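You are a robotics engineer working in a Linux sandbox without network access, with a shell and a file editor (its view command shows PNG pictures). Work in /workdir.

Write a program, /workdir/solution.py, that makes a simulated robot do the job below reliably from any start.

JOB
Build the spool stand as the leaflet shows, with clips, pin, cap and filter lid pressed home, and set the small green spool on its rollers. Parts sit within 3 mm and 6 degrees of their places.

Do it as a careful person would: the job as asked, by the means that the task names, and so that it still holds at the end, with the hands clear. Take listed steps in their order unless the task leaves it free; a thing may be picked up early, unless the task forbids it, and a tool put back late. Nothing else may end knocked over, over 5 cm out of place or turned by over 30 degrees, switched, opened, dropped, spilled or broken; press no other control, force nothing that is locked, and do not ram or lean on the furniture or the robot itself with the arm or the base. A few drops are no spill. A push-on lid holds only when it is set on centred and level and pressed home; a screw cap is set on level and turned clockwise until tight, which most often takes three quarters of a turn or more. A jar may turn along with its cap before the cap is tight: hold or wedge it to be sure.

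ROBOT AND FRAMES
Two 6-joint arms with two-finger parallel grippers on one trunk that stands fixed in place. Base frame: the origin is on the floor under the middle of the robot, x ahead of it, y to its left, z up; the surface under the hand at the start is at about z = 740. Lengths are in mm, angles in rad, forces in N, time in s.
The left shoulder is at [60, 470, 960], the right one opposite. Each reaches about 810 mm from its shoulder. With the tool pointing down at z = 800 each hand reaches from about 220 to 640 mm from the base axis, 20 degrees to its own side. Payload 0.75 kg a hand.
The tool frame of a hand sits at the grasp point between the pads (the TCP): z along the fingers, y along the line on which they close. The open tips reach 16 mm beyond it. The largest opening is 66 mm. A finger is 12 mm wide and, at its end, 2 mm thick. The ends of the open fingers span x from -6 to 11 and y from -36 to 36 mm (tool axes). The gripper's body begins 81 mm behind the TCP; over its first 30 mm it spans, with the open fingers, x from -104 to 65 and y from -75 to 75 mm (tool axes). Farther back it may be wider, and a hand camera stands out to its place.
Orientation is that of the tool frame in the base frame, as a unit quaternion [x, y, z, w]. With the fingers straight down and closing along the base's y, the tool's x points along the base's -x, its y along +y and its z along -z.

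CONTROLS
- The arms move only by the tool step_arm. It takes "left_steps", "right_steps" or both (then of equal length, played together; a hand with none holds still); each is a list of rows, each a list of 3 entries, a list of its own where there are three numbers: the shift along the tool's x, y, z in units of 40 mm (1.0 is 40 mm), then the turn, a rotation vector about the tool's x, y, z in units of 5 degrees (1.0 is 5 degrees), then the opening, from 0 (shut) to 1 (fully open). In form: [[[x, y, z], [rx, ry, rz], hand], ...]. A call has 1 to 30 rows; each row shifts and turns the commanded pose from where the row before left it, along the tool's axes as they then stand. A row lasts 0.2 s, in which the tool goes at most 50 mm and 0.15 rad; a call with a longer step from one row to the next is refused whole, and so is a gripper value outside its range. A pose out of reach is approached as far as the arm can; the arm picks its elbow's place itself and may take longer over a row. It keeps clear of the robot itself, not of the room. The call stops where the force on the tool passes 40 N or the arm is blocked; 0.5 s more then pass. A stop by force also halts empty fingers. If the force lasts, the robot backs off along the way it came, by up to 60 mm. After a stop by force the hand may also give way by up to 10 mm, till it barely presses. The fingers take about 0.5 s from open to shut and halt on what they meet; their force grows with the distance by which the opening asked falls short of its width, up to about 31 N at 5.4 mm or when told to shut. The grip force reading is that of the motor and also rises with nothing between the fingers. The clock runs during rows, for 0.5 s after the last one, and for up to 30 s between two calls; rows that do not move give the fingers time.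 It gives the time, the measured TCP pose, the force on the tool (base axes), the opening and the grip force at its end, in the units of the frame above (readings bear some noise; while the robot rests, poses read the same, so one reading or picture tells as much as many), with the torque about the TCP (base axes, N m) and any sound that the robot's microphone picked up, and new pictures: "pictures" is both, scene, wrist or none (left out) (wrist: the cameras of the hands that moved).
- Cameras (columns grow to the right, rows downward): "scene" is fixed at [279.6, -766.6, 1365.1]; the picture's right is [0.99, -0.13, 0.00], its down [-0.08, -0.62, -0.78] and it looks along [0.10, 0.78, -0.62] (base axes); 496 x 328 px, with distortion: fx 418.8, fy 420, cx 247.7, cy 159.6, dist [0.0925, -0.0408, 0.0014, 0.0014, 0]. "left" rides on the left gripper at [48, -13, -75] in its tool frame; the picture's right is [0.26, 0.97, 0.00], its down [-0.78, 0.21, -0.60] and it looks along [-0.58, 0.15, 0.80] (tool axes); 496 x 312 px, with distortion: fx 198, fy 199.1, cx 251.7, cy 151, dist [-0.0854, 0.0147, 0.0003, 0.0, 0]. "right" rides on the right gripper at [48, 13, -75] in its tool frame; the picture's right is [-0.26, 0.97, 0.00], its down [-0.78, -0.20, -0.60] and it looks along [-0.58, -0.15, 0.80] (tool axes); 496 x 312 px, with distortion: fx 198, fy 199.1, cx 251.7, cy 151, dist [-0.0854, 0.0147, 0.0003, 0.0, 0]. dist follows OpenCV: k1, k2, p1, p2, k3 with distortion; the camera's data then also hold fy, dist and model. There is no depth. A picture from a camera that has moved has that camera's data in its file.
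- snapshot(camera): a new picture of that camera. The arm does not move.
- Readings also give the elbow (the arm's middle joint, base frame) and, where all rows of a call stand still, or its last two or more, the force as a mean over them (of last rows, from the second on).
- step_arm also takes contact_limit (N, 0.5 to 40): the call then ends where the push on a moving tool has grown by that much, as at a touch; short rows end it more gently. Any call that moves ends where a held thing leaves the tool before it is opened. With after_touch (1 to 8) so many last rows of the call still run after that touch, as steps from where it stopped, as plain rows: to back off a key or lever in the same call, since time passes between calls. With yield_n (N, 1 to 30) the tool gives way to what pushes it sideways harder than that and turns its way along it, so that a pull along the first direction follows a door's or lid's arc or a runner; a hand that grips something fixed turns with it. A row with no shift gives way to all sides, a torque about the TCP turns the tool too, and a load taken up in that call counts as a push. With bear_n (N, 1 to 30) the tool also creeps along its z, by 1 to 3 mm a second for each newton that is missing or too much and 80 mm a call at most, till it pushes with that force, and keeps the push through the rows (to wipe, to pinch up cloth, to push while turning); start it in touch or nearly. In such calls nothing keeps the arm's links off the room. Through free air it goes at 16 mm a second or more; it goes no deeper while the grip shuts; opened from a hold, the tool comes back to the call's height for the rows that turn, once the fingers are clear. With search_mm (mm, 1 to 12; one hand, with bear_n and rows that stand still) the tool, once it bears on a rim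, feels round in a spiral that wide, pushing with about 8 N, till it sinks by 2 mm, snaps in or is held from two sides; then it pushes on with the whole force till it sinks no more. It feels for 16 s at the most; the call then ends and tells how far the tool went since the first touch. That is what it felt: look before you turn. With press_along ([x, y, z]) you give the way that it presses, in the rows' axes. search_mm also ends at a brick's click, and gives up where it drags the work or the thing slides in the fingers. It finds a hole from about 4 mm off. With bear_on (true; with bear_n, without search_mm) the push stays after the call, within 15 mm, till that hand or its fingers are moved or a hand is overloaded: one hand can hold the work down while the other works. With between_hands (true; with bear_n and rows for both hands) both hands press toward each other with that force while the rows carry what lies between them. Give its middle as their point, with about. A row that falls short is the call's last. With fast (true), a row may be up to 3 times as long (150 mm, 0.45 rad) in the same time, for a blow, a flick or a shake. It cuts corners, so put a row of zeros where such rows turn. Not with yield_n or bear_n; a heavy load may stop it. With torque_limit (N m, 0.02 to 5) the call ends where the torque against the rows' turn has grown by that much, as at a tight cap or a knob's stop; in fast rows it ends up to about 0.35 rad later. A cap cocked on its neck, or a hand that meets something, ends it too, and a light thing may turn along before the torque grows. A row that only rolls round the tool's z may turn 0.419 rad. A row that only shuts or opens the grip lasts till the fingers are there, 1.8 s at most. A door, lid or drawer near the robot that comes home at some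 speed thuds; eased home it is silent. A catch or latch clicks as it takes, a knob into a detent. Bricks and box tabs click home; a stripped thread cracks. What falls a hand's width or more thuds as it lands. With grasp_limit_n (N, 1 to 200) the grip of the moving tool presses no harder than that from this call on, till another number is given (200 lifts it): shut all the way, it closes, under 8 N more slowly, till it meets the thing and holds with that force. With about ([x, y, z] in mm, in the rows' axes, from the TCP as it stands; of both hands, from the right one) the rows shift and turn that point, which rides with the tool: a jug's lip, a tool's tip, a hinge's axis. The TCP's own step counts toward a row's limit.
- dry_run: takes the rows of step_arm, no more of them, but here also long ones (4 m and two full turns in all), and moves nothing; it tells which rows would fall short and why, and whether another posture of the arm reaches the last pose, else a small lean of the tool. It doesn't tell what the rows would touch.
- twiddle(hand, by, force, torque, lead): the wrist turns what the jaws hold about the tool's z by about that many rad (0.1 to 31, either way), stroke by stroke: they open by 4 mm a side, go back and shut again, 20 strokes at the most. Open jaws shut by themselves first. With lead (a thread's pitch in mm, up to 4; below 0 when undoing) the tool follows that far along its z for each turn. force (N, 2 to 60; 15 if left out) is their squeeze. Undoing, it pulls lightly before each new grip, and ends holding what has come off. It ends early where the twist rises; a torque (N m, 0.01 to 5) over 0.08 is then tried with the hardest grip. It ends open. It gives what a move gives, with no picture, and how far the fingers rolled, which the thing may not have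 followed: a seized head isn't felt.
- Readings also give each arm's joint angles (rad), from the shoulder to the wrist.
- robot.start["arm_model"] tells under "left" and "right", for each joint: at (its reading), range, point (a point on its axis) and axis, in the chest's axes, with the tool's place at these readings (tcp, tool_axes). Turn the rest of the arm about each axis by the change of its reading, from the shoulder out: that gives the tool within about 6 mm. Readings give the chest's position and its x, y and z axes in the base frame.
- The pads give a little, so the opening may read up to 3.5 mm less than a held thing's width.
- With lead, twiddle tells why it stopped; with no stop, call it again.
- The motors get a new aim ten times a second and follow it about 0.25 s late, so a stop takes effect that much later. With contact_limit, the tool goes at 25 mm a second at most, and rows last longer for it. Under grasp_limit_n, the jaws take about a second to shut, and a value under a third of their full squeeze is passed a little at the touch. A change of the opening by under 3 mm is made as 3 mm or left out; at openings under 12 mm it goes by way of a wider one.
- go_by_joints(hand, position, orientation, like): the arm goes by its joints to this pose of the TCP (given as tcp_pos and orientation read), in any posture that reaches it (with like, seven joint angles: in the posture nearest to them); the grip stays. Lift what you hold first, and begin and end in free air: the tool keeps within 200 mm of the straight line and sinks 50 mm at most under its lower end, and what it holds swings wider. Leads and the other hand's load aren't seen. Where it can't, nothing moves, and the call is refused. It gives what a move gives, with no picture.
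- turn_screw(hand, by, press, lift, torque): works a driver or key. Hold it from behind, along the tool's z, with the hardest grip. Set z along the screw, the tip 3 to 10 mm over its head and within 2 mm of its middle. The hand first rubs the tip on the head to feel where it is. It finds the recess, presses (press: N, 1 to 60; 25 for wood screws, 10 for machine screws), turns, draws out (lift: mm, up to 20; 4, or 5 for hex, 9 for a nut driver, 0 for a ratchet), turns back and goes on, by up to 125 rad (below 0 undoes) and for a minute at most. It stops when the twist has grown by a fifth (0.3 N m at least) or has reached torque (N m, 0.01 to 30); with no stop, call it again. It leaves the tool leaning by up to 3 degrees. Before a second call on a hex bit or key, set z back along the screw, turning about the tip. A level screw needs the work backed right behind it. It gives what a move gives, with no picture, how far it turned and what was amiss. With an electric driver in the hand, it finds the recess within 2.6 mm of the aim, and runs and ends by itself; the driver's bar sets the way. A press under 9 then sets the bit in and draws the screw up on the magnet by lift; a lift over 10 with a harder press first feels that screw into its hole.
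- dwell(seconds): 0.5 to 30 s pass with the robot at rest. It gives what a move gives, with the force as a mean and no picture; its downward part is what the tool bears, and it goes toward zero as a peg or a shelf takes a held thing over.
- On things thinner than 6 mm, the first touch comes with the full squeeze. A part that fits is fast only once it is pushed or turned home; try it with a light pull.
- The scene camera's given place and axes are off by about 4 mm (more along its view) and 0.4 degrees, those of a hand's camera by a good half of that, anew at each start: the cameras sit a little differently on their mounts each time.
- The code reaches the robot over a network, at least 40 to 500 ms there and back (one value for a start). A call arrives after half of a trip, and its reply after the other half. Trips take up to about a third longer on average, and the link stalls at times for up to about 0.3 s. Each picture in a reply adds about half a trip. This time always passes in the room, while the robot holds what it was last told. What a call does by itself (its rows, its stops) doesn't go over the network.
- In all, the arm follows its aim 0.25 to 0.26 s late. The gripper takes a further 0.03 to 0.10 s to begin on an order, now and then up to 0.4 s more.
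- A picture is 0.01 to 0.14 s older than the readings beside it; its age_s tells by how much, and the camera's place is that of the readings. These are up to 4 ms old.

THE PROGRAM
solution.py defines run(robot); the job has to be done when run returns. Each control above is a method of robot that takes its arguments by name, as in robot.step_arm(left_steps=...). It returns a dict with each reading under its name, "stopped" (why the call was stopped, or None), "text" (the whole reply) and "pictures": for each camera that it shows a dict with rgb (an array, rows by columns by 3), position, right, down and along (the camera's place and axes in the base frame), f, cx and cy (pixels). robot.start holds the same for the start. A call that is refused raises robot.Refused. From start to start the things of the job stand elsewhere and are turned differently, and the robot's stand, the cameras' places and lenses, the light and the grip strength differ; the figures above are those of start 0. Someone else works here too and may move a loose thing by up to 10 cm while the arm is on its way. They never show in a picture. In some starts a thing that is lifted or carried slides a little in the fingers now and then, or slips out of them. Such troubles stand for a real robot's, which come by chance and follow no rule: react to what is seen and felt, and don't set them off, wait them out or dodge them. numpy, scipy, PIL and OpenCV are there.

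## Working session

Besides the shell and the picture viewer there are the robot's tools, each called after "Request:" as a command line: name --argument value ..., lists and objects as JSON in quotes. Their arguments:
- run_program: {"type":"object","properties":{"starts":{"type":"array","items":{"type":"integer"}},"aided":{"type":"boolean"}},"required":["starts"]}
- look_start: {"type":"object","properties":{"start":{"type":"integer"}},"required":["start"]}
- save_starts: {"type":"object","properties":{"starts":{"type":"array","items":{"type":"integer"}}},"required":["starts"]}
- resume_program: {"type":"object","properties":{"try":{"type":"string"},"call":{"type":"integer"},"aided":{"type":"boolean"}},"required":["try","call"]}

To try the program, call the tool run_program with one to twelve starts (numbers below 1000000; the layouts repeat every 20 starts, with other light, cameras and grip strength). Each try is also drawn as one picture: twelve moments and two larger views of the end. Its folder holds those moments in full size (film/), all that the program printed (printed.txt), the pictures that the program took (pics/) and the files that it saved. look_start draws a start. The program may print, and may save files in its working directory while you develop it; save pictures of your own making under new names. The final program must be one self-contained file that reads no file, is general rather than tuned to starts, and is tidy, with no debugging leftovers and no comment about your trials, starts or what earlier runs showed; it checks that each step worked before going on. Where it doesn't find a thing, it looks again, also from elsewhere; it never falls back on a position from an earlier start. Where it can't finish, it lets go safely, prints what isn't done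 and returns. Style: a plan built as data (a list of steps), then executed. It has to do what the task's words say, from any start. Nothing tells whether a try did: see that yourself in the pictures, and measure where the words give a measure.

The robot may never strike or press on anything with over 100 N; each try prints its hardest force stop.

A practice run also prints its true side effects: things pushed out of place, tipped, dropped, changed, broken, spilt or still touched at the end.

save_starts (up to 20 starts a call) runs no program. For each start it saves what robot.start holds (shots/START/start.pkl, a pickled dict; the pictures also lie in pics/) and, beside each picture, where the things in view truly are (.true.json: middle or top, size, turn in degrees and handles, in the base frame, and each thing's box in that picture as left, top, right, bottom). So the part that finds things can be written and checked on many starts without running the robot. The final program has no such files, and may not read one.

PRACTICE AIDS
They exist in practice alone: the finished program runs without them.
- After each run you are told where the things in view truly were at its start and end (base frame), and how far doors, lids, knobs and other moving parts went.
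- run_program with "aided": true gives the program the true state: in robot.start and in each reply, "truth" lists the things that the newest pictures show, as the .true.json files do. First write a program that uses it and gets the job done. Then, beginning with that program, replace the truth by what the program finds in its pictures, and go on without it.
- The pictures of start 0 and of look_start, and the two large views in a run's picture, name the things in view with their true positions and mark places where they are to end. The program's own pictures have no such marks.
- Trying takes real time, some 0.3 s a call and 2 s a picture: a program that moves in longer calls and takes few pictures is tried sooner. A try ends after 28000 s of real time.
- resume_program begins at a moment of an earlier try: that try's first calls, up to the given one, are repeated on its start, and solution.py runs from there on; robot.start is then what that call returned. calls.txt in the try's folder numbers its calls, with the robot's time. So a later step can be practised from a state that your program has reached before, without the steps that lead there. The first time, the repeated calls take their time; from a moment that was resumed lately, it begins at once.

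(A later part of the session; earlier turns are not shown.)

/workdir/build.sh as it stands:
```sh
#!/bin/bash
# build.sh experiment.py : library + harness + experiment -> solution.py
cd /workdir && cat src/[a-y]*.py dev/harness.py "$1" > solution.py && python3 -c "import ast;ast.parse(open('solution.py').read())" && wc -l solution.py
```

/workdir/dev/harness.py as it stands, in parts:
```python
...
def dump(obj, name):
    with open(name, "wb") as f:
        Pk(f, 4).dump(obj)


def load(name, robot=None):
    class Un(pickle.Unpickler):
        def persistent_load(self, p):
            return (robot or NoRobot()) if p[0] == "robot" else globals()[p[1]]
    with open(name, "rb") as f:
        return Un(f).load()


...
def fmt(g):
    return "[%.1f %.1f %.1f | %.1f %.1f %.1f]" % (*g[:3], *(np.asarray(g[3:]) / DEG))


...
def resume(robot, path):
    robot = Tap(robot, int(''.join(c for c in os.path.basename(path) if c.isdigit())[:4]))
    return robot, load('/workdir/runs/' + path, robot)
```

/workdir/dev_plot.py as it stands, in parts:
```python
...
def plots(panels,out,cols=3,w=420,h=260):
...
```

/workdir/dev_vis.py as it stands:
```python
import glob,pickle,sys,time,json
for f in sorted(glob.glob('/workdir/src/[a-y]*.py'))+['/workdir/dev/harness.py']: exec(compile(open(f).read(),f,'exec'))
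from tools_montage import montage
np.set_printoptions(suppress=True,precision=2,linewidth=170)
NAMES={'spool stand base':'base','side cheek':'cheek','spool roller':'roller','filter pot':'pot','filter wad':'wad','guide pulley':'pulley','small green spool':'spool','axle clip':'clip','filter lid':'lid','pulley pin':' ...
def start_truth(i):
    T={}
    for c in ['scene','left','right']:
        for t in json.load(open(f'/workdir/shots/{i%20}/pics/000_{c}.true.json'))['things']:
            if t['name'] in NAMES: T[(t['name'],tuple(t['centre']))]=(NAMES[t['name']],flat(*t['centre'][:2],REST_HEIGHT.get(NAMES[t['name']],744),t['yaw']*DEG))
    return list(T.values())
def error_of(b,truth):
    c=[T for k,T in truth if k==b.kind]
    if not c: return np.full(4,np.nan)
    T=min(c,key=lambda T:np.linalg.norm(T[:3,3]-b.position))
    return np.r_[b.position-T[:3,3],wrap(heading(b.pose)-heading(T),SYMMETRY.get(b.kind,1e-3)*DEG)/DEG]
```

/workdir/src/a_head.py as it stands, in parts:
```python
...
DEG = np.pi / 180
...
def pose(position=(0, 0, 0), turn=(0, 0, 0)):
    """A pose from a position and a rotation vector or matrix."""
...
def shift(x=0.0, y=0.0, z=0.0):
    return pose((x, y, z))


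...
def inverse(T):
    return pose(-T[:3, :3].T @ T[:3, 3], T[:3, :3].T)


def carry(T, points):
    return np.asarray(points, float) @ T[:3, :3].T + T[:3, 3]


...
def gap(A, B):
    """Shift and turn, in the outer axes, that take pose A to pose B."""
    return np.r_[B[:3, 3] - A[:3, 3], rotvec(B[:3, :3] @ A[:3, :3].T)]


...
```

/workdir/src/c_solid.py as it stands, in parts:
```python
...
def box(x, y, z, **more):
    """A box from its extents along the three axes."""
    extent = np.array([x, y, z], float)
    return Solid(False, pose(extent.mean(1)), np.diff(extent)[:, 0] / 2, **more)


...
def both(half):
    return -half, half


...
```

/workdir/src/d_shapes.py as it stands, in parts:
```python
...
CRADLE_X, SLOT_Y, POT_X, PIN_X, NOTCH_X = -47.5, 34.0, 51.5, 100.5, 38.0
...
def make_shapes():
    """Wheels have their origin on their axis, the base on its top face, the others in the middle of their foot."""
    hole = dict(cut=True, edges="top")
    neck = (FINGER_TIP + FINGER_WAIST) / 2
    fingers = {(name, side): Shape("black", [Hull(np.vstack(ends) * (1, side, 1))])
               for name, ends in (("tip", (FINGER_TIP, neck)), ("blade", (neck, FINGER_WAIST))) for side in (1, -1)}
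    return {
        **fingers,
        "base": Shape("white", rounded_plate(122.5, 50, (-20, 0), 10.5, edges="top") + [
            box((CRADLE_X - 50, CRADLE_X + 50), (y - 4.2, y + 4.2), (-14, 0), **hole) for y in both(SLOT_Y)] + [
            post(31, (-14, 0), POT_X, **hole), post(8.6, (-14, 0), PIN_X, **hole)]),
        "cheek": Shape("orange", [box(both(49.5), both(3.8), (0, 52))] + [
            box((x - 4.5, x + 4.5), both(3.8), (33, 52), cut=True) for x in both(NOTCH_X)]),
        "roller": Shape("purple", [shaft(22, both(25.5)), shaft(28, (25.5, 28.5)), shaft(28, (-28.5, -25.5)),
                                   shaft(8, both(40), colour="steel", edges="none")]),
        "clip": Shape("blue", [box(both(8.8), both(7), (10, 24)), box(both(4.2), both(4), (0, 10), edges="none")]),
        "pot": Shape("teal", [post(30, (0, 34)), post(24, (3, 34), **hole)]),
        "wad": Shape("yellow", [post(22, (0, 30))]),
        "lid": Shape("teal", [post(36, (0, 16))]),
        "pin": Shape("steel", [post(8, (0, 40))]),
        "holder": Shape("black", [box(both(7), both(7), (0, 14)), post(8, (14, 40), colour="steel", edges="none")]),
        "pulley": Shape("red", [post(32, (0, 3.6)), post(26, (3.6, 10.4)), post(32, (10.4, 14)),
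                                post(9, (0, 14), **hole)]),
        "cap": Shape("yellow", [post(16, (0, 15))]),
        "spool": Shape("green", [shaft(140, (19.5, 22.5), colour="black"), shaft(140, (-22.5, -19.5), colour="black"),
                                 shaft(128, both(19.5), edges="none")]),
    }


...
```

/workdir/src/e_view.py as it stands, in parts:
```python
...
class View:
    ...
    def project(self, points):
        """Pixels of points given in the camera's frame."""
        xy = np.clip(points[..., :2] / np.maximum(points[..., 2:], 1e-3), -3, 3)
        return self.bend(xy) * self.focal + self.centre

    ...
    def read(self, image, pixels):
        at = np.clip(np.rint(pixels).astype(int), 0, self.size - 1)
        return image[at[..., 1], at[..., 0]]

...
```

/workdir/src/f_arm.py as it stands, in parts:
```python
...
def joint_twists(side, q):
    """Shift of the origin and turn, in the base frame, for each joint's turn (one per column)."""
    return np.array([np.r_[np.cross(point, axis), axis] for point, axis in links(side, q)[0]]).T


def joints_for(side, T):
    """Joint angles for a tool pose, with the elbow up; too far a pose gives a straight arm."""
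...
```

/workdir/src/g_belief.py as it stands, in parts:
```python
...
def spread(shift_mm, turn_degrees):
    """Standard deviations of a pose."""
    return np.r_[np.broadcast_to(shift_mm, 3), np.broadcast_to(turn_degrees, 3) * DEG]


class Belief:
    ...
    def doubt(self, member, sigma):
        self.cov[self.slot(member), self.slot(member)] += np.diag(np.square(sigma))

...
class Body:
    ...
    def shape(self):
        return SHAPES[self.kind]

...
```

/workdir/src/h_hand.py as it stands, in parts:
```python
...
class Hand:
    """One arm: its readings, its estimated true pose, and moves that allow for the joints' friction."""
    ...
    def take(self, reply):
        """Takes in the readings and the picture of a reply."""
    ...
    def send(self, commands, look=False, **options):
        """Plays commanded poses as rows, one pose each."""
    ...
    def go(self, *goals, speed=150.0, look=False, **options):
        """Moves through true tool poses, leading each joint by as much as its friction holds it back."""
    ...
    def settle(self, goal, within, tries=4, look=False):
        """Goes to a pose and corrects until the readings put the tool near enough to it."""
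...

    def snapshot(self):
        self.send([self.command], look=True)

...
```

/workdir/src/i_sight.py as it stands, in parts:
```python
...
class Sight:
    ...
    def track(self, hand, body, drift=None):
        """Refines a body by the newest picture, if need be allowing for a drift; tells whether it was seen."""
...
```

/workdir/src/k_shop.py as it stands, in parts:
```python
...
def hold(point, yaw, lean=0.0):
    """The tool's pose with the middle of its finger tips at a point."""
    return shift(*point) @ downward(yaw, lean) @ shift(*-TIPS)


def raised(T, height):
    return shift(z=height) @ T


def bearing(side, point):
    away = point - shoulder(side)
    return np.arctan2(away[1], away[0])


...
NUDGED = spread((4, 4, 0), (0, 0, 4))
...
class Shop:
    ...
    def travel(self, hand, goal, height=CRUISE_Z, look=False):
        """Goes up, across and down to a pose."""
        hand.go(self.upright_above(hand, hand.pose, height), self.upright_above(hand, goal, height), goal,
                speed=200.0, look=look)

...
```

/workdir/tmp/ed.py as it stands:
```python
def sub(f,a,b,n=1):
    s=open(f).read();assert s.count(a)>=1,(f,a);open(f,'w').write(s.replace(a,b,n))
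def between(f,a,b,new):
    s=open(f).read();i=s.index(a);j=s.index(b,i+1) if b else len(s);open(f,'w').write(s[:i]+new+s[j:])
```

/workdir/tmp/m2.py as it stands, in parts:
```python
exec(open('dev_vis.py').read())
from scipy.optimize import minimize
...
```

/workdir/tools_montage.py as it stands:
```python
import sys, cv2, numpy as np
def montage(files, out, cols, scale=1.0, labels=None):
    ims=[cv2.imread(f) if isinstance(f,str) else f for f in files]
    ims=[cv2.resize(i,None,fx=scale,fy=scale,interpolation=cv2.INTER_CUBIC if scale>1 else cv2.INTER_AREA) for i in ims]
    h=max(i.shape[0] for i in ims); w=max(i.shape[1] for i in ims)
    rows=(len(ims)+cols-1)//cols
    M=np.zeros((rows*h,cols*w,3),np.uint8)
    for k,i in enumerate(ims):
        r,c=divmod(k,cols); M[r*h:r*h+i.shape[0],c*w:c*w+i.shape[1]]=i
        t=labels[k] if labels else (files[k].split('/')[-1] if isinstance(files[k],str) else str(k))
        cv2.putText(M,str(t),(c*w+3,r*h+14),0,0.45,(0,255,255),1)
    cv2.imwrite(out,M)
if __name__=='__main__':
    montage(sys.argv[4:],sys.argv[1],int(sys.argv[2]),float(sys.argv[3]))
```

View /workdir/tmp/a.png

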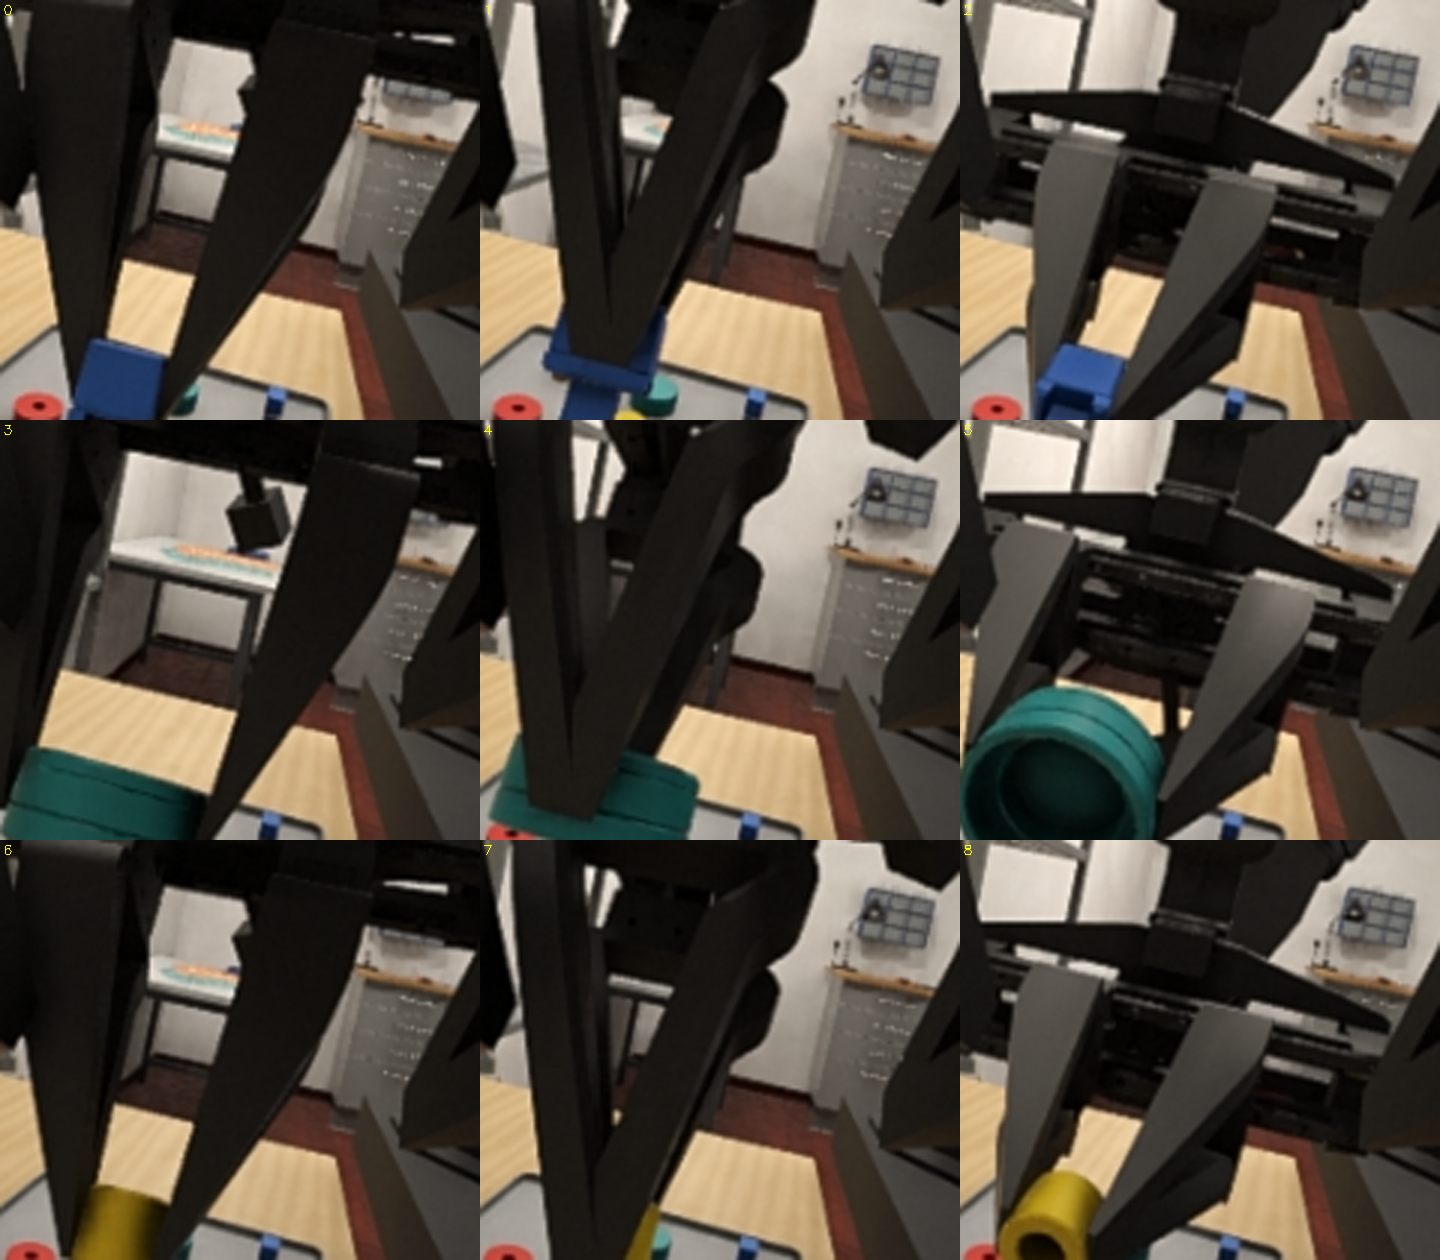

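View /workdir/tmp/b.png

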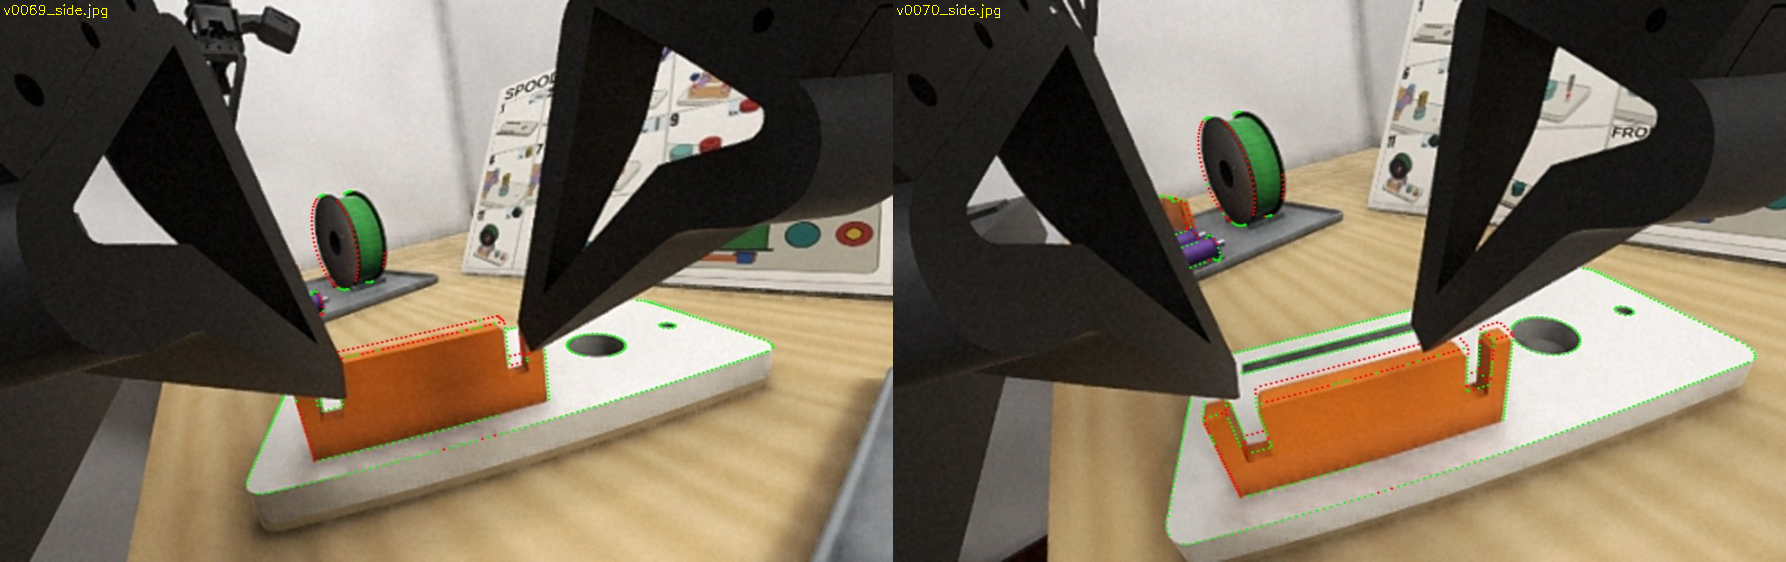

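```bash
cd /workdir && cat > tmp/rect.py <<'E'
exec(open('dev_vis.py').read())
def rect(h,F,u,v,k=10,grid=5):
    """orthographic picture of the plane x,z of frame F"""
    U,V=np.meshgrid(np.arange(u[0],u[1],1/k),np.arange(v[1],v[0],-1/k))
    P=np.stack([U,0*U,V],-1);px=h.view.project(carry(inverse(h.camera.pose)@F,P))
    im=cv2.remap((np.clip(h.view.light,0,1)**(1/2.6)*255).astype(np.uint8)[...,::-1].copy(),np.float32(px),None,cv2.INTER_CUBIC)
    for a in range(int(np.ceil(u[0]/grid))*grid,int(u[1]),grid):
        for b in range(int(np.ceil(v[0]/grid))*grid,int(v[1])+1,grid):
            cv2.circle(im,(int((a-u[0])*k),int((v[1]-b)*k)),1,(255,255,0) if a%10==0 and b%10==0 else (0,0,0),-1)
    for a in range(int(np.ceil(u[0]/10))*10,int(u[1]),10): cv2.putText(im,str(a),(int((a-u[0])*k)-8,im.shape[0]-4),0,0.4,(255,0,255),1)
    for b in range(int(np.ceil(v[0]/10))*10,int(v[1]),10): cv2.putText(im,str(b),(0,int((v[1]-b)*k)+4),0,0.4,(255,0,255),1)
    return im
E
python3 - <<'E'
exec(open('/workdir/tmp/rect.py').read())
d='runs/015_start2/'
ims=[]
for n in (69,70):
    s=load(d+'v%04d_side.pkl'%n);h=s.hands['right']
    ims.append(rect(h,s.base.pose@shift(CRADLE_X,-38.2,-14),(-56,56),(10,60),8))
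A=np.vstack(ims)
fs=sorted(glob.glob(d+'r0*.png'))
crop=lambda f:cv2.resize((cv2.imread(f)[215:305,160:250]/255.)**0.7*255,None,fx=4.4,fy=4.4,interpolation=cv2.INTER_CUBIC).clip(0,255).astype(np.uint8)
montage([crop(fs[i]) for i in (2,3,4,7,10,5)],'tmp/b.png',3,1)
B=cv2.imread('tmp/b.png');cv2.imwrite('tmp/a.png',np.hstack([A[:B.shape[0]],B]))
E
```

```text
(no output)
```

View /workdir/tmp/a.png

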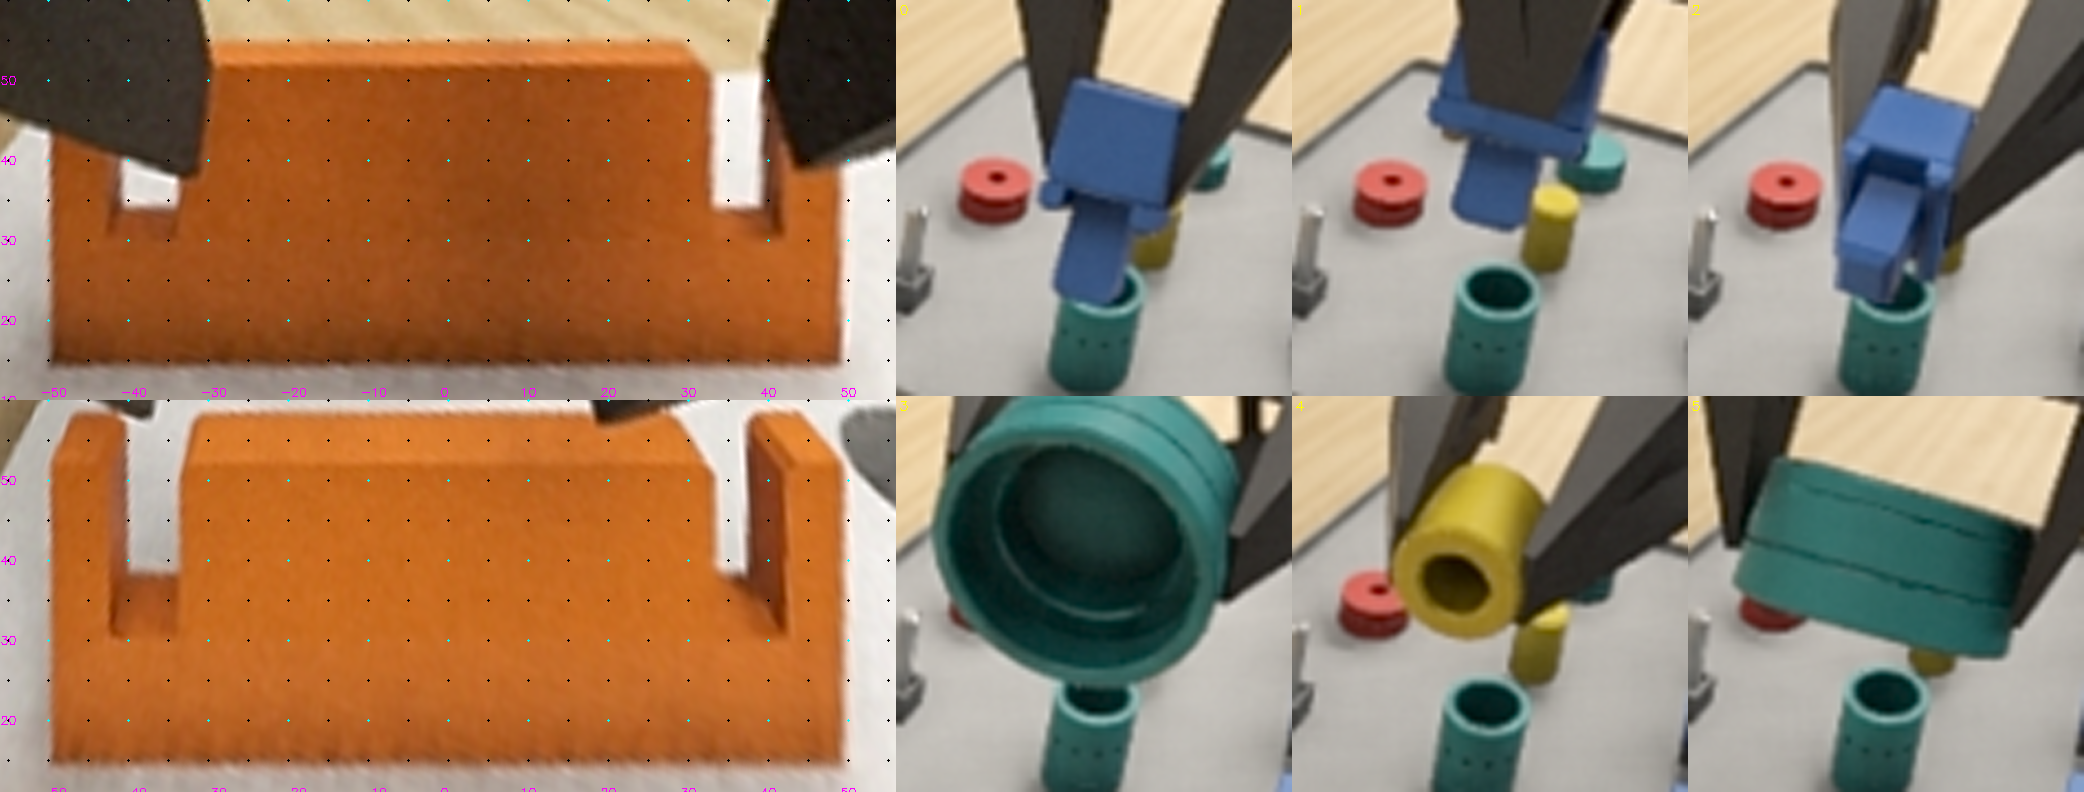

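```bash
cd /workdir && python3 - <<'E'
exec(open('/workdir/tmp/ed.py').read())
sub('src/d_shapes.py','''[box(both(49.5), both(3.8), (0, 52))] + [
            box((x - 4.5, x + 4.5), both(3.8), (33, 52), cut=True)''','''[box(both(49.5), both(3.8), (0, 52))] + [
            box((x - 4.4, x + 4.4), both(3.8), (30.7, 52), cut=True)''')
sub('src/d_shapes.py','box(both(4.2), both(4), (0, 10), edges="none")','box(both(4.2), both(3.6), (0, 10), edges="none")')
sub('src/h_hand.py','''    def snapshot(self):''','''    def bear(self, force, look=False, rows=2, **options):
        """Pushes straight down with this force."""
        self.send([self.command] * rows, look, bear_n=force, press_along=list(-self.pose[2, :3]), **options)

    def snapshot(self):''')
E
cat >> dev/harness.py <<'E'


def notes(hand):
    return ' / '.join(l for l in hand.reply['text'].split('\n') if not l.startswith(('left_', 'right_', 'chest', 'time_s')) and 'joints allow' not in l and 'picture' not in l)
E
cat > dev/e4.py <<'E'


def run(robot):
    robot, shop = resume(robot, '014_start2/ck063.pkl')
    S = shop.sight
    h, body, seat = shop.hands['left'], shop.held, shop.seat
    goal = lambda z, d=(0, 0): shop.base.pose @ shift(*d) @ raised(seat, z) @ inverse(body.value)
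    where = lambda: fmt(gap(seat, inverse(shop.base.pose) @ body.pose))
    def see(tag):
        shop.belief.doubt(shop.base, spread((0.5, 0.5, 0), (0, 0, 0.3)))
        print(' ', tag, S.track(h, shop.base, NUDGED), S.track(h, body, spread(2, 3)), '%.2f' % S.worth, where(), h.force, 'in hand', body.value[:3, 3], 't', h.reply['time_s'])
    shop.belief.doubt(body, spread(2, 1))
    h.snapshot()
    see('start')
    for d in ((0, 2.5), (3, 0), (-2, -2), (0, -3.5)):
        h.settle(goal(18, d), 0.8, look=True)
        see('hover %s' % (d,))
        c, r = h.command, h.reading
        h.bear(12, True, search_mm=5)
        print('   ', notes(h), (h.reading - r)[:3, 3])
        see('searched')
        h.command = h.reading @ inverse(r) @ c
        h.go(goal(22), speed=60)
        print('   up', where(), h.drag[:, 0] * 1000)
E
./build.sh dev/e4.py
```

```text
1479 solution.py
```

Request:
resume_program --try "014_start2" --call 63

```text
start 2: the program ran to its end; ended at 242 s after 29 calls; force stops 0; side effects: stand cheek0 is still touched; picture: runs/016_start2/film.png
truly, at the start (base frame, mm): spool stand base middle [427.0, 53.0, 750.0], turned 108.0 degrees; side cheek middle [290.0, 416.0, 770.0], turned -85.0 degrees; spool roller middle [317.0, 329.0, 758.0], turned -85.0 degrees; side cheek middle [350.0, 421.0, 770.0], turned -85.0 degrees; spool roller middle [322.0, 274.0, 758.0], turned -85.0 degrees; filter pot middle [350.0, -186.0, 761.0], turned -94.0 degrees; filter wad middle [345.0, -256.0, 759.0], turned -94.0 degrees; guide pulley middle [420.0, -261.0, 751.0], turned -94.0 degrees; small green spool middle [439.0, 375.0, 814.0], turned -85.0 degrees; axle clip middle [275.0, -177.0, 756.0], turned -94.0 degrees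; axle clip middle [272.0, -231.0, 756.0], turned -94.0 degrees; axle clip middle [268.0, -286.0, 756.0], turned -94.0 degrees; axle clip middle [265.0, -341.0, 756.0], turned -94.0 degrees; filter lid middle [341.0, -331.0, 752.0], turned -94.0 degrees; pulley pin middle [425.0, -191.0, 764.0], turned -94.0 degrees; pin cap middle [415.0, -336.0, 751.0], turned -94.0 degrees
truly, at the end (base frame, mm): spool stand base middle [363.0, -17.0, 750.0], turned -25.0 degrees; side cheek middle [293.0, -32.0, 786.0], turned -26.0 degrees; spool roller middle [317.0, 329.0, 758.0], turned -85.0 degrees; side cheek middle [350.0, 421.0, 770.0], turned -85.0 degrees; spool roller middle [322.0, 274.0, 758.0], turned -85.0 degrees; filter pot middle [350.0, -186.0, 761.0], turned -94.0 degrees; filter wad middle [345.0, -256.0, 759.0], turned -94.0 degrees; guide pulley middle [420.0, -261.0, 751.0], turned -94.0 degrees; small green spool middle [439.0, 375.0, 814.0], turned -85.0 degrees; axle clip middle [275.0, -177.0, 756.0], turned -94.0 degrees; axle clip middle [272.0, -231.0, 756.0], turned -94.0 degrees; axle clip middle [268.0, -286.0, 756.0], turned -94.0 degrees; axle clip middle [265.0, -341.0, 756.0], turned -94.0 degrees; filter lid middle [341.0, -331.0, 752.0], turned -94.0 degrees; pulley pin middle [425.0, -191.0, 764.0], turned -94.0 degrees; pin cap middle [415.0, -336.0, 751.0], turned -94.0 degrees
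  start True True 0.53 [-1.9 0.2 13.3 | -0.9 0.5 -0.1] [-5.9 12.8 -0.5] in hand [ 6.  -0.8 51.7] t 152.2
  hover (0, 2.5) True True 0.71 [-1.1 4.7 17.6 | 1.2 0.3 0.3] [ 4.7 -8.3 -2.3] in hand [ 6.   0.1 51.7] t 157.5
    the left tool went since the first touch: [-2.6, 0.8, -6.2] / stopped in row 2 (left hand): it sank and bears again, or is held from two sides; the commanded pose is now the measured one [ -1.2  -4.4 -12.3]
  searched True True 0.94 [5.5 -0.4 6.2 | 0.3 -7.5 -0.0] [ 2.1 -4.8  6.7] in hand [ 1.5  0.3 50.9] t 162.7
   up [3.9 2.3 16.0 | 0.1 0.4 0.9] [-14.9 -60.7  89.5   1.  -46.6   2.4]
  hover (3, 0) True True 0.68 [2.2 0.9 17.1 | -0.2 0.1 -0.0] [  6.8 -12.6  -3.7] in hand [ 1.4 -0.1 51. ] t 169.8
    the left tool went since the first touch: [-5.0, 3.5, -6.0] [ -2.7   1.7 -12.1]
  searched True True 0.68 [1.5 -0.6 5.0 | -1.6 -2.1 0.9] [0.6 1.  9.6] in hand [ 1.4  0.  50.9] t 188.8
   up [-3.7 -1.0 4.6 | 0.4 1.0 -0.4] [ -8.2 -95.5 106.2  -0.5 -50.3  -0.2]
  hover (-2, -2) True True 0.58 [-4.5 -0.2 15.2 | 0.2 0.4 0.0] [ 10.9 -21.1  -3.3] in hand [ 1.4 -0.3 51. ] t 195.2
    the left tool went since the first touch: [-3.6, 2.1, -1.4] [ -0.1   0.8 -11.7]
  searched True True 0.51 [-2.3 -1.0 3.4 | -1.1 -2.1 -0.8] [ 1.3 -0.1  9.4] in hand [ 1.4 -0.3 50.9] t 214.3
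   up [-2.6 -1.2 2.3 | 0.9 1.2 -0.5] [  -3.7 -174.   156.3    0.3  -71.2   -2.4]
  hover (0, -3.5) True True 0.94 [-1.5 -7.6 20.3 | 0.8 -5.1 -0.1] [  6.2 -11.4  -4.1] in hand [-1.9  0.7 48.5] t 221.0
    the left tool went since the first touch: [-2.6, 2.2, -2.6] [ 1.1 -1.6 -8.9]
  searched True True 0.86 [-0.7 -11.9 13.5 | -2.1 -0.9 1.5] [ 2.1 -2.8  9.5] in hand [ 2.   0.6 47.5] t 240.4
   up [-9.9 -8.4 13.7 | 0.4 1.2 -1.2] [  14.7 -212.1  169.8    7.2  -91.9   -3.3]
```

```bash
cd /workdir && cat >> dev/harness.py <<'E'


LOG = []
_send = Hand.send


def _logged_send(self, commands, look=False, **options):
    ok = _send(self, commands, look, **options)
    r = self.reply
    LOG.append(dict(call=self.robot.calls, side=self.side, command=self.command, reading=self.reading, force=self.force, pose=self.pose,
                    torque=np.array(r[self.side + "_torque"]), notes=notes(self), options=options, t=r["time_s"], ok=ok, last=commands[-1]))
    return ok


Hand.send = _logged_send


def save_log():
    pickle.dump(LOG, open('log.pkl', 'wb'))
E
cat > dev/e5.py <<'E'


def run(robot):
    robot, shop = resume(robot, '014_start2/ck038.pkl')
    h = shop.hands['right']
    h.grip = 0
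    rng = np.random.default_rng(0)
    for (x, y), yaw in (((10, 0), 50), ((105, -25), 100)):
        T = shop.base.pose @ hold((x, y, 0), yaw * DEG)
        shop.travel(h, raised(T, 20), 850)
        h.settle(raised(T, 4), 1)
        c = h.command
        for d in [(0, 0, -4 * k) for k in (1, 2, 3, 4, 5, 4)] + [(a, b, -14) for a, b in ((3, 0), (6, 0), (0, 0), (-6, 0), (0, 0), (0, 3), (0, 6), (0, 0), (0, -6), (0, 0))] + [(0, 0, -8), (0, 0, 0), (0, 0, 15)]:
            h.send([shift(*d) @ c] * 4)
            print(d, fmt(gap(T, h.pose)), h.force, notes(h))
        for kw in (dict(), dict(search_mm=3), dict(yield_n=3)):
            h.settle(raised(T, 3), 1)
            c, r = h.command, h.reading
            h.bear(15, rows=8 if 'search_mm' not in kw else 2, **kw)
            print('bear', kw, fmt(gap(T, h.pose)), h.force, notes(h), list(h.reply.keys())[-6:])
            h.command = h.reading
            h.send([h.command] * 4)
            print('  rest', fmt(gap(T, h.pose)), h.force)
            h.send([raised(h.command, 20)] * 4)
            print('  lag', fmt(gap(h.reading, h.command)))
            h.take(robot.go_by_joints(hand='right', position=list(h.command[:3, 3]), orientation=list(Rotation.from_matrix(h.command[:3, :3]).as_quat())))
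            print('  lag synced', fmt(gap(h.reading, h.command)), notes(h))
    save_log()
E
./build.sh dev/e5.py
```

```text
1502 solution.py
```

Request:
resume_program --try "014_start2" --call 38

```text
start 2: the program ran to its end; ended at 265 s after 88 calls; force stops 0; side effects: none; picture: runs/017_start2/film.png
truly, at the start (base frame, mm): spool stand base middle [427.0, 53.0, 750.0], turned 108.0 degrees; side cheek middle [290.0, 416.0, 770.0], turned -85.0 degrees; spool roller middle [317.0, 329.0, 758.0], turned -85.0 degrees; side cheek middle [350.0, 421.0, 770.0], turned -85.0 degrees; spool roller middle [322.0, 274.0, 758.0], turned -85.0 degrees; filter pot middle [350.0, -186.0, 761.0], turned -94.0 degrees; filter wad middle [345.0, -256.0, 759.0], turned -94.0 degrees; guide pulley middle [420.0, -261.0, 751.0], turned -94.0 degrees; small green spool middle [439.0, 375.0, 814.0], turned -85.0 degrees; axle clip middle [275.0, -177.0, 756.0], turned -94.0 degrees; axle clip middle [272.0, -231.0, 756.0], turned -94.0 degrees; axle clip middle [268.0, -286.0, 756.0], turned -94.0 degrees; axle clip middle [265.0, -341.0, 756.0], turned -94.0 degrees; filter lid middle [341.0, -331.0, 752.0], turned -94.0 degrees; pulley pin middle [425.0, -191.0, 764.0], turned -94.0 degrees; pin cap middle [415.0, -336.0, 751.0], turned -94.0 degrees
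truly, at the end (base frame, mm): spool stand base middle [364.0, -17.0, 750.0], turned -24.0 degrees; side cheek middle [290.0, 416.0, 770.0], turned -85.0 degrees; spool roller middle [317.0, 329.0, 758.0], turned -85.0 degrees; side cheek middle [350.0, 421.0, 770.0], turned -85.0 degrees; spool roller middle [322.0, 274.0, 758.0], turned -85.0 degrees; filter pot middle [350.0, -186.0, 761.0], turned -94.0 degrees; filter wad middle [345.0, -256.0, 759.0], turned -94.0 degrees; guide pulley middle [420.0, -261.0, 751.0], turned -94.0 degrees; small green spool middle [439.0, 375.0, 814.0], turned -85.0 degrees; axle clip middle [275.0, -177.0, 756.0], turned -94.0 degrees; axle clip middle [272.0, -231.0, 756.0], turned -94.0 degrees; axle clip middle [268.0, -286.0, 756.0], turned -94.0 degrees; axle clip middle [265.0, -341.0, 756.0], turned -94.0 degrees; filter lid middle [341.0, -331.0, 752.0], turned -94.0 degrees; pulley pin middle [425.0, -191.0, 764.0], turned -94.0 degrees; pin cap middle [415.0, -336.0, 751.0], turned -94.0 degrees
right_joint angles', 'right_elbow', "right joints allow a turn about the tool's z of", 'chest position', 'chest axes', 'pictures']
  rest [-0.6 2.6 0.3 | 0.6 -0.2 0.2] [-7.4 -8.3 17.8]
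  lag [-0.7 1.8 19.6 | 0.3 -0.3 0.1]
  lag synced [2.1 6.7 19.5 | 1.6 -1.1 0.2] 
(0, 0, -4) [0.3 0.5 0.9 | 0.1 -0.1 0.1] [-8.4 -9.5  3.1] 
(0, 0, -8) [0.5 0.6 0.9 | 0.1 -0.1 0.2] [-13.1 -14.8   8.1] 
(0, 0, -12) [0.7 0.7 0.8 | 0.1 -0.1 0.2] [-15.1 -16.4  13. ] 
(0, 0, -16) [0.8 0.8 0.8 | 0.1 -0.1 0.2] [-16.5 -18.   17.4] 
(0, 0, -20) [1.0 0.8 0.9 | -0.0 -0.1 0.2] [-18.4 -19.7  22.1] 
(0, 0, -16) [0.9 0.8 0.9 | -0.0 -0.1 0.2] [-17.2 -18.4  19.3] 
(3, 0, -14) [1.7 1.8 0.9 | -0.2 0.1 0.3] [-15.6 -16.2  18.6] 
(6, 0, -14) [3.0 2.7 1.1 | 0.1 -0.0 0.5] [-18.3 -17.9  17. ] 
(0, 0, -14) [3.0 2.7 1.1 | 0.4 -0.3 0.5] [ 2.8  2.1 15.3] 
(-6, 0, -14) [2.7 2.5 1.2 | 0.9 -1.1 0.1] [ 7.   5.2 11.4] 
(0, 0, -14) [2.8 2.6 1.3 | 0.7 -1.0 0.1] [-10.5 -12.1  11.6] 
(0, 3, -14) [3.0 2.7 1.2 | 0.4 -0.5 0.2] [-13.9 -16.2  13.6] 
(0, 6, -14) [3.3 3.0 1.0 | -0.1 -0.2 0.2] [-16.3 -19.6  16.2] 
(0, 0, -14) [3.0 2.7 1.2 | 0.5 -0.8 0.2] [ 4.1  3.2 13.5] 
(0, -6, -14) [2.7 2.7 1.3 | 1.1 -1.3 0.4] [ 5.3  6.4 12. ] 
(0, 0, -14) [2.9 2.8 1.3 | 0.8 -1.1 0.4] [-11.1 -12.5  12.5] 
(0, 0, -8) [2.8 2.8 1.3 | 0.7 -0.7 0.5] [-10.3 -11.9   7. ] 
(0, 0, 0) [1.0 1.7 0.9 | 0.2 -0.3 0.5] [1.6 1.1 0.3] 
(0, 0, 15) [-3.1 -1.7 2.5 | -0.9 1.0 0.5] [-1.5 -1.2 -4.4] 
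bear {} [4.4 3.8 1.1 | 1.1 -1.3 -0.3] [-2.  -1.5 10. ]  ['right_joint angles', 'right_elbow', "right joints allow a turn about the tool's z of", 'chest position', 'chest axes', 'pictures']
  rest [4.4 3.8 1.1 | 1.1 -1.3 -0.3] [-10.6 -10.   20.3]
  lag [1.3 1.5 20.0 | 0.4 -0.4 0.0]
  lag synced [5.4 5.8 19.8 | 1.6 -1.5 0.2] 
bear {'search_mm': 3} [1.5 1.4 0.8 | 0.3 -0.6 -0.9] [-3.3 -3.  10.7] the right tool went since the first touch: [0.3, 0.2, 0.0] ['right_elbow', "right joints allow a turn about the tool's z of", 'the right tool went since the first touch', 'chest position', 'chest axes', 'pictures']
  rest [1.5 1.4 0.9 | 0.3 -0.6 -1.0] [-4.3 -3.6  9.5]
  lag [2.7 3.6 19.6 | 1.1 -0.8 -0.3]
  lag synced [4.2 4.3 19.4 | 1.2 -1.2 -0.2] 
bear {'yield_n': 3} [1.3 1.0 0.9 | 0.2 -0.2 0.1] [-7.4 -6.5 14.9]  ['right_joint angles', 'right_elbow', "right joints allow a turn about the tool's z of", 'chest position', 'chest axes', 'pictures']
  rest [1.3 1.0 0.9 | 0.2 -0.2 0.1] [ 0.3  1.9 16.6]
  lag [1.4 1.1 20.0 | 0.4 -0.3 0.0]
  lag synced [5.0 5.9 19.9 | 1.6 -1.3 0.2]
```

```bash
cd /workdir && head -22 runs/017_start2/printed.txt | cut -c1-100; python3 - <<'E'
exec(open('dev_vis.py').read())
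L=pickle.load(open('runs/017_start2/log.pkl','rb'))
L=[l for l in L if not l['options']]
first=[i for i,l in enumerate(L)]
D=[];Tq=[]
for l in L:
    q=joints_for('right',l['reading']);dq=joints_for('right',l['command'])-q
    J=joint_twists('right',q);p=l['reading'][:3,3]
    F=l['force'];M=l['torque']*1000+np.cross(p,F)
    D.append(dq);Tq.append(-(J.T@np.r_[F,M])/1000)
D=np.array(D);Tq=np.array(Tq)
calls=np.array([l['call'] for l in L]);print(calls)
for lo,hi in ((39,62),(84,110)):
    m=(calls>lo)&(calls<hi)
    for j in range(6):
        a,b=np.polyfit(D[m,j],Tq[m,j],1);print(j,'K %.0f  bias mrad %.1f resid %.2f Nm  range dq %.1f..%.1f'%(a,-b/a*1000,np.std(Tq[m,j]-a*D[m,j]-b),D[m,j].min()*1000,D[m,j].max()*1000))
E
```

```text
(0, 0, -4) [0.3 1.7 2.0 | 0.5 -0.1 -0.1] [-3.3 -5.7  2.7] 
(0, 0, -8) [0.6 1.7 0.5 | 0.4 -0.2 -0.1] [ -7.2 -11.3   6.9] 
(0, 0, -12) [0.7 1.8 0.5 | 0.4 -0.2 -0.1] [ -9.8 -15.7  11.5] 
(0, 0, -16) [0.7 1.8 0.5 | 0.4 -0.2 -0.1] [ -9.3 -14.4  14.8] 
(0, 0, -20) [0.8 1.9 0.5 | 0.4 -0.2 -0.1] [-12.8 -20.   21. ] 
(0, 0, -16) [0.8 1.9 0.5 | 0.4 -0.2 -0.1] [-11.4 -17.8  17.1] 
(3, 0, -14) [0.9 1.9 0.5 | 0.2 -0.1 -0.1] [-13.6 -20.3  16.5] 
(6, 0, -14) [1.5 3.2 0.5 | -0.0 0.1 -0.1] [-15.2 -21.1  16.6] 
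(0, 0, -14) [1.7 3.3 0.6 | 0.2 -0.1 -0.1] [ 1.5  1.6 15.8] 
(-6, 0, -14) [1.5 3.0 0.6 | 0.9 -0.6 -0.4] [ 4.5  4.5 13.1] 
(0, 0, -14) [1.5 3.1 0.7 | 0.8 -0.5 -0.4] [ -9.2 -14.2  12. ] 
(0, 3, -14) [1.7 3.4 0.6 | 0.3 -0.2 -0.3] [-11.9 -18.8  14.2] 
(0, 6, -14) [1.7 3.5 0.5 | 0.0 0.0 -0.3] [-13.  -21.3  15.9] 
(0, 0, -14) [1.5 3.2 0.6 | 0.7 -0.4 -0.4] [ 2.9  3.8 13.6] 
(0, -6, -14) [1.3 2.9 0.8 | 1.6 -1.1 -0.3] [ 6.1  9.3 10. ] 
(0, 0, -14) [1.4 3.1 0.7 | 1.0 -0.7 -0.3] [ -7.9 -12.1  10.8] 
(0, 0, -8) [1.4 3.1 0.7 | 0.8 -0.5 -0.4] [ -7.1 -11.7   5.3] 
(0, 0, 0) [-0.6 0.8 0.5 | 0.1 0.0 -0.3] [-4.1 -6.5  0.7] 
(0, 0, 15) [-3.3 -2.7 4.2 | -1.0 1.0 -0.3] [ 0.3 -0.2 -5. ] 
bear {} [1.9 1.3 0.5 | 0.5 -0.4 -0.3] [-2.  -3.4 13.5]  ['right_joint angles', 'right_elbow', "right
  rest [1.9 1.3 0.5 | 0.5 -0.4 -0.3] [-4.2 -5.9 18.3]
  lag [1.3 1.3 20.2 | 0.4 -0.4 0.0]
[ 39  40  41  42  43  44  45  46  47  48  49  50  51  52  53  54  55  56  57  58  59  60  61  62  63  64  65  67  68  70  71  72  73  75  76  78  79  80  81  83  84  86
  87  88  89  90  91  92  93  94  95  96  97  98  99 100 101 102 103 104 105 106 107 108 109 111 112 114 115 117 118 120 121 122 124 125]
0 K 50  bias mrad 0.3 resid 0.22 Nm  range dq -1.9..15.7
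1 K 128  bias mrad -6.6 resid 2.34 Nm  range dq -18.4..39.3
2 K 277  bias mrad 12.4 resid 2.06 Nm  range dq -2.8..30.5
3 K 27  bias mrad 3.6 resid 0.08 Nm  range dq 0.7..8.9
4 K 103  bias mrad -13.9 resid 2.16 Nm  range dq -54.1..-18.4
5 K 17  bias mrad 0.4 resid 0.04 Nm  range dq -5.4..8.1
0 K 79  bias mrad -0.8 resid 0.23 Nm  range dq -5.7..12.9
1 K 108  bias mrad -33.9 resid 2.47 Nm  range dq -40.9..16.6
2 K 289  bias mrad -11.1 resid 1.97 Nm  range dq -23.5..4.7
3 K 36  bias mrad 0.2 resid 0.13 Nm  range dq -1.7..6.9
4 K 139  bias mrad 2.2 resid 2.41 Nm  range dq -39.8..7.5
5 K 8  bias mrad 2.7 resid 0.05 Nm  range dq -9.3..11.5
```

```bash
cd /workdir && cat > dev/e6.py <<'E'


def run(robot):
    robot, shop = resume(robot, '014_start2/ck038.pkl')
    h = shop.hands['right']
    T = shop.base.pose @ hold((-9, 34, 60), 65 * DEG)
    shop.travel(h, raised(T, 20), 850)
    h.go(T, speed=60)
    out = []
    def rec(tag):
        out.append((tag, h.command, h.reading, h.force))
    rec('start')
    for k in range(12):
        h.send([h.command] * 2); rec('zero')
    for k in range(6):
        h.take(robot.dwell(seconds=0.9)); rec('dwell')
    for k in range(20):
        h.send([raised(h.command, -0.5)]); rec('down')
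    u = np.array([np.cos(bearing('right', T[:3, 3])), np.sin(bearing('right', T[:3, 3])), 0])
    v = np.cross(Z, u)
    for name, d in (('out', u), ('in', -u), ('left', v), ('right', -v)):
        for k in range(20):
            h.send([shift(*d * 0.5) @ h.command]); rec(name)
    pickle.dump((out, u, v), open('log.pkl', 'wb'))
E
./build.sh dev/e6.py; cat dev_plot.py
```

```text
1498 solution.py
import cv2,numpy as np
def plots(panels,out,cols=3,w=420,h=260):
    rows=(len(panels)+cols-1)//cols
    M=np.full((rows*h,cols*w,3),255,np.uint8)
    C=[(200,0,0),(0,0,220),(0,150,0),(0,140,220),(160,0,160),(120,120,0),(0,0,0)]
    for k,(title,series) in enumerate(panels):
        oy,ox=(k//cols)*h,(k%cols)*w
        X=np.concatenate([np.asarray(s[0],float) for s in series]);Y=np.concatenate([np.asarray(s[1],float) for s in series])
        x0,x1,y0,y1=X.min(),X.max()+1e-9,Y.min(),Y.max()+1e-9
        f=lambda x,y:(int(ox+45+(x-x0)/(x1-x0)*(w-55)),int(oy+h-20-(y-y0)/(y1-y0)*(h-40)))
        cv2.rectangle(M,f(x0,y0),f(x1,y1),(200,200,200))
        if y0<0<y1: cv2.line(M,f(x0,0),f(x1,0),(200,200,200))
        for i,s in enumerate(series):
            P=[f(x,y) for x,y in zip(s[0],s[1])]
            for p in P: cv2.circle(M,p,2,C[i%7],-1)
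            if len(s)<3:
                for a,b in zip(P,P[1:]): cv2.line(M,a,b,C[i%7])
        for t,p in ((title,(ox+50,oy+14)),('%.3g'%y1,(ox,oy+28)),('%.3g'%y0,(ox,oy+h-20)),('%.3g'%x0,(ox+45,oy+h-5)),('%.3g'%x1,(ox+w-45,oy+h-5))): cv2.putText(M,t,p,0,0.42,(0,0,0))
    cv2.imwrite(out,M)
```

Request:
resume_program --try "014_start2" --call 38

```text
start 2: the program ran to its end; ended at 222 s after 120 calls; force stops 0; side effects: none; picture: runs/018_start2/film.png
truly, at the start (base frame, mm): spool stand base middle [427.0, 53.0, 750.0], turned 108.0 degrees; side cheek middle [290.0, 416.0, 770.0], turned -85.0 degrees; spool roller middle [317.0, 329.0, 758.0], turned -85.0 degrees; side cheek middle [350.0, 421.0, 770.0], turned -85.0 degrees; spool roller middle [322.0, 274.0, 758.0], turned -85.0 degrees; filter pot middle [350.0, -186.0, 761.0], turned -94.0 degrees; filter wad middle [345.0, -256.0, 759.0], turned -94.0 degrees; guide pulley middle [420.0, -261.0, 751.0], turned -94.0 degrees; small green spool middle [439.0, 375.0, 814.0], turned -85.0 degrees; axle clip middle [275.0, -177.0, 756.0], turned -94.0 degrees; axle clip middle [272.0, -231.0, 756.0], turned -94.0 degrees; axle clip middle [268.0, -286.0, 756.0], turned -94.0 degrees; axle clip middle [265.0, -341.0, 756.0], turned -94.0 degrees; filter lid middle [341.0, -331.0, 752.0], turned -94.0 degrees; pulley pin middle [425.0, -191.0, 764.0], turned -94.0 degrees; pin cap middle [415.0, -336.0, 751.0], turned -94.0 degrees
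truly, at the end (base frame, mm): spool stand base middle [364.0, -18.0, 750.0], turned -24.0 degrees; side cheek middle [290.0, 416.0, 770.0], turned -85.0 degrees; spool roller middle [317.0, 329.0, 758.0], turned -85.0 degrees; side cheek middle [350.0, 421.0, 770.0], turned -85.0 degrees; spool roller middle [322.0, 274.0, 758.0], turned -85.0 degrees; filter pot middle [350.0, -186.0, 761.0], turned -94.0 degrees; filter wad middle [345.0, -256.0, 759.0], turned -94.0 degrees; guide pulley middle [420.0, -261.0, 751.0], turned -94.0 degrees; small green spool middle [439.0, 375.0, 814.0], turned -85.0 degrees; axle clip middle [275.0, -177.0, 756.0], turned -94.0 degrees; axle clip middle [272.0, -231.0, 756.0], turned -94.0 degrees; axle clip middle [268.0, -286.0, 756.0], turned -94.0 degrees; axle clip middle [265.0, -341.0, 756.0], turned -94.0 degrees; filter lid middle [341.0, -331.0, 752.0], turned -94.0 degrees; pin cap middle [415.0, -336.0, 751.0], turned -94.0 degrees; spool stand parts tray middle [379.0, 368.0, 746.0], turned -85.0 degrees
```

```bash
cd /workdir && python3 - <<'E'
exec(open('dev_vis.py').read())
from dev_plot import plots
out,u,v=pickle.load(open('runs/018_start2/log.pkl','rb'))
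C=np.array([joints_for('right',o[1]) for o in out]);Q=np.array([joints_for('right',o[2]) for o in out]);n=np.arange(len(out))
print(Q[0])
P=[('j%d mrad cmd blue, read red'%j,[(n,(C[:,j]-C[0,j])*1e3),(n,(Q[:,j]-Q[0,j])*1e3)]) for j in range(6)]
for name,d in (('radial',u),('tangent',v),('z',Z)):
    P.append((name,[(n,[(o[1]-out[0][1])[:3,3]@d for o in out]),(n,[(o[2]-out[0][2])[:3,3]@d for o in out])]))
plots(P,'tmp/a.png',3,560,300)
E
```

```text
[ 1.02  1.03  0.65 -0.06  1.48  0.32]
```

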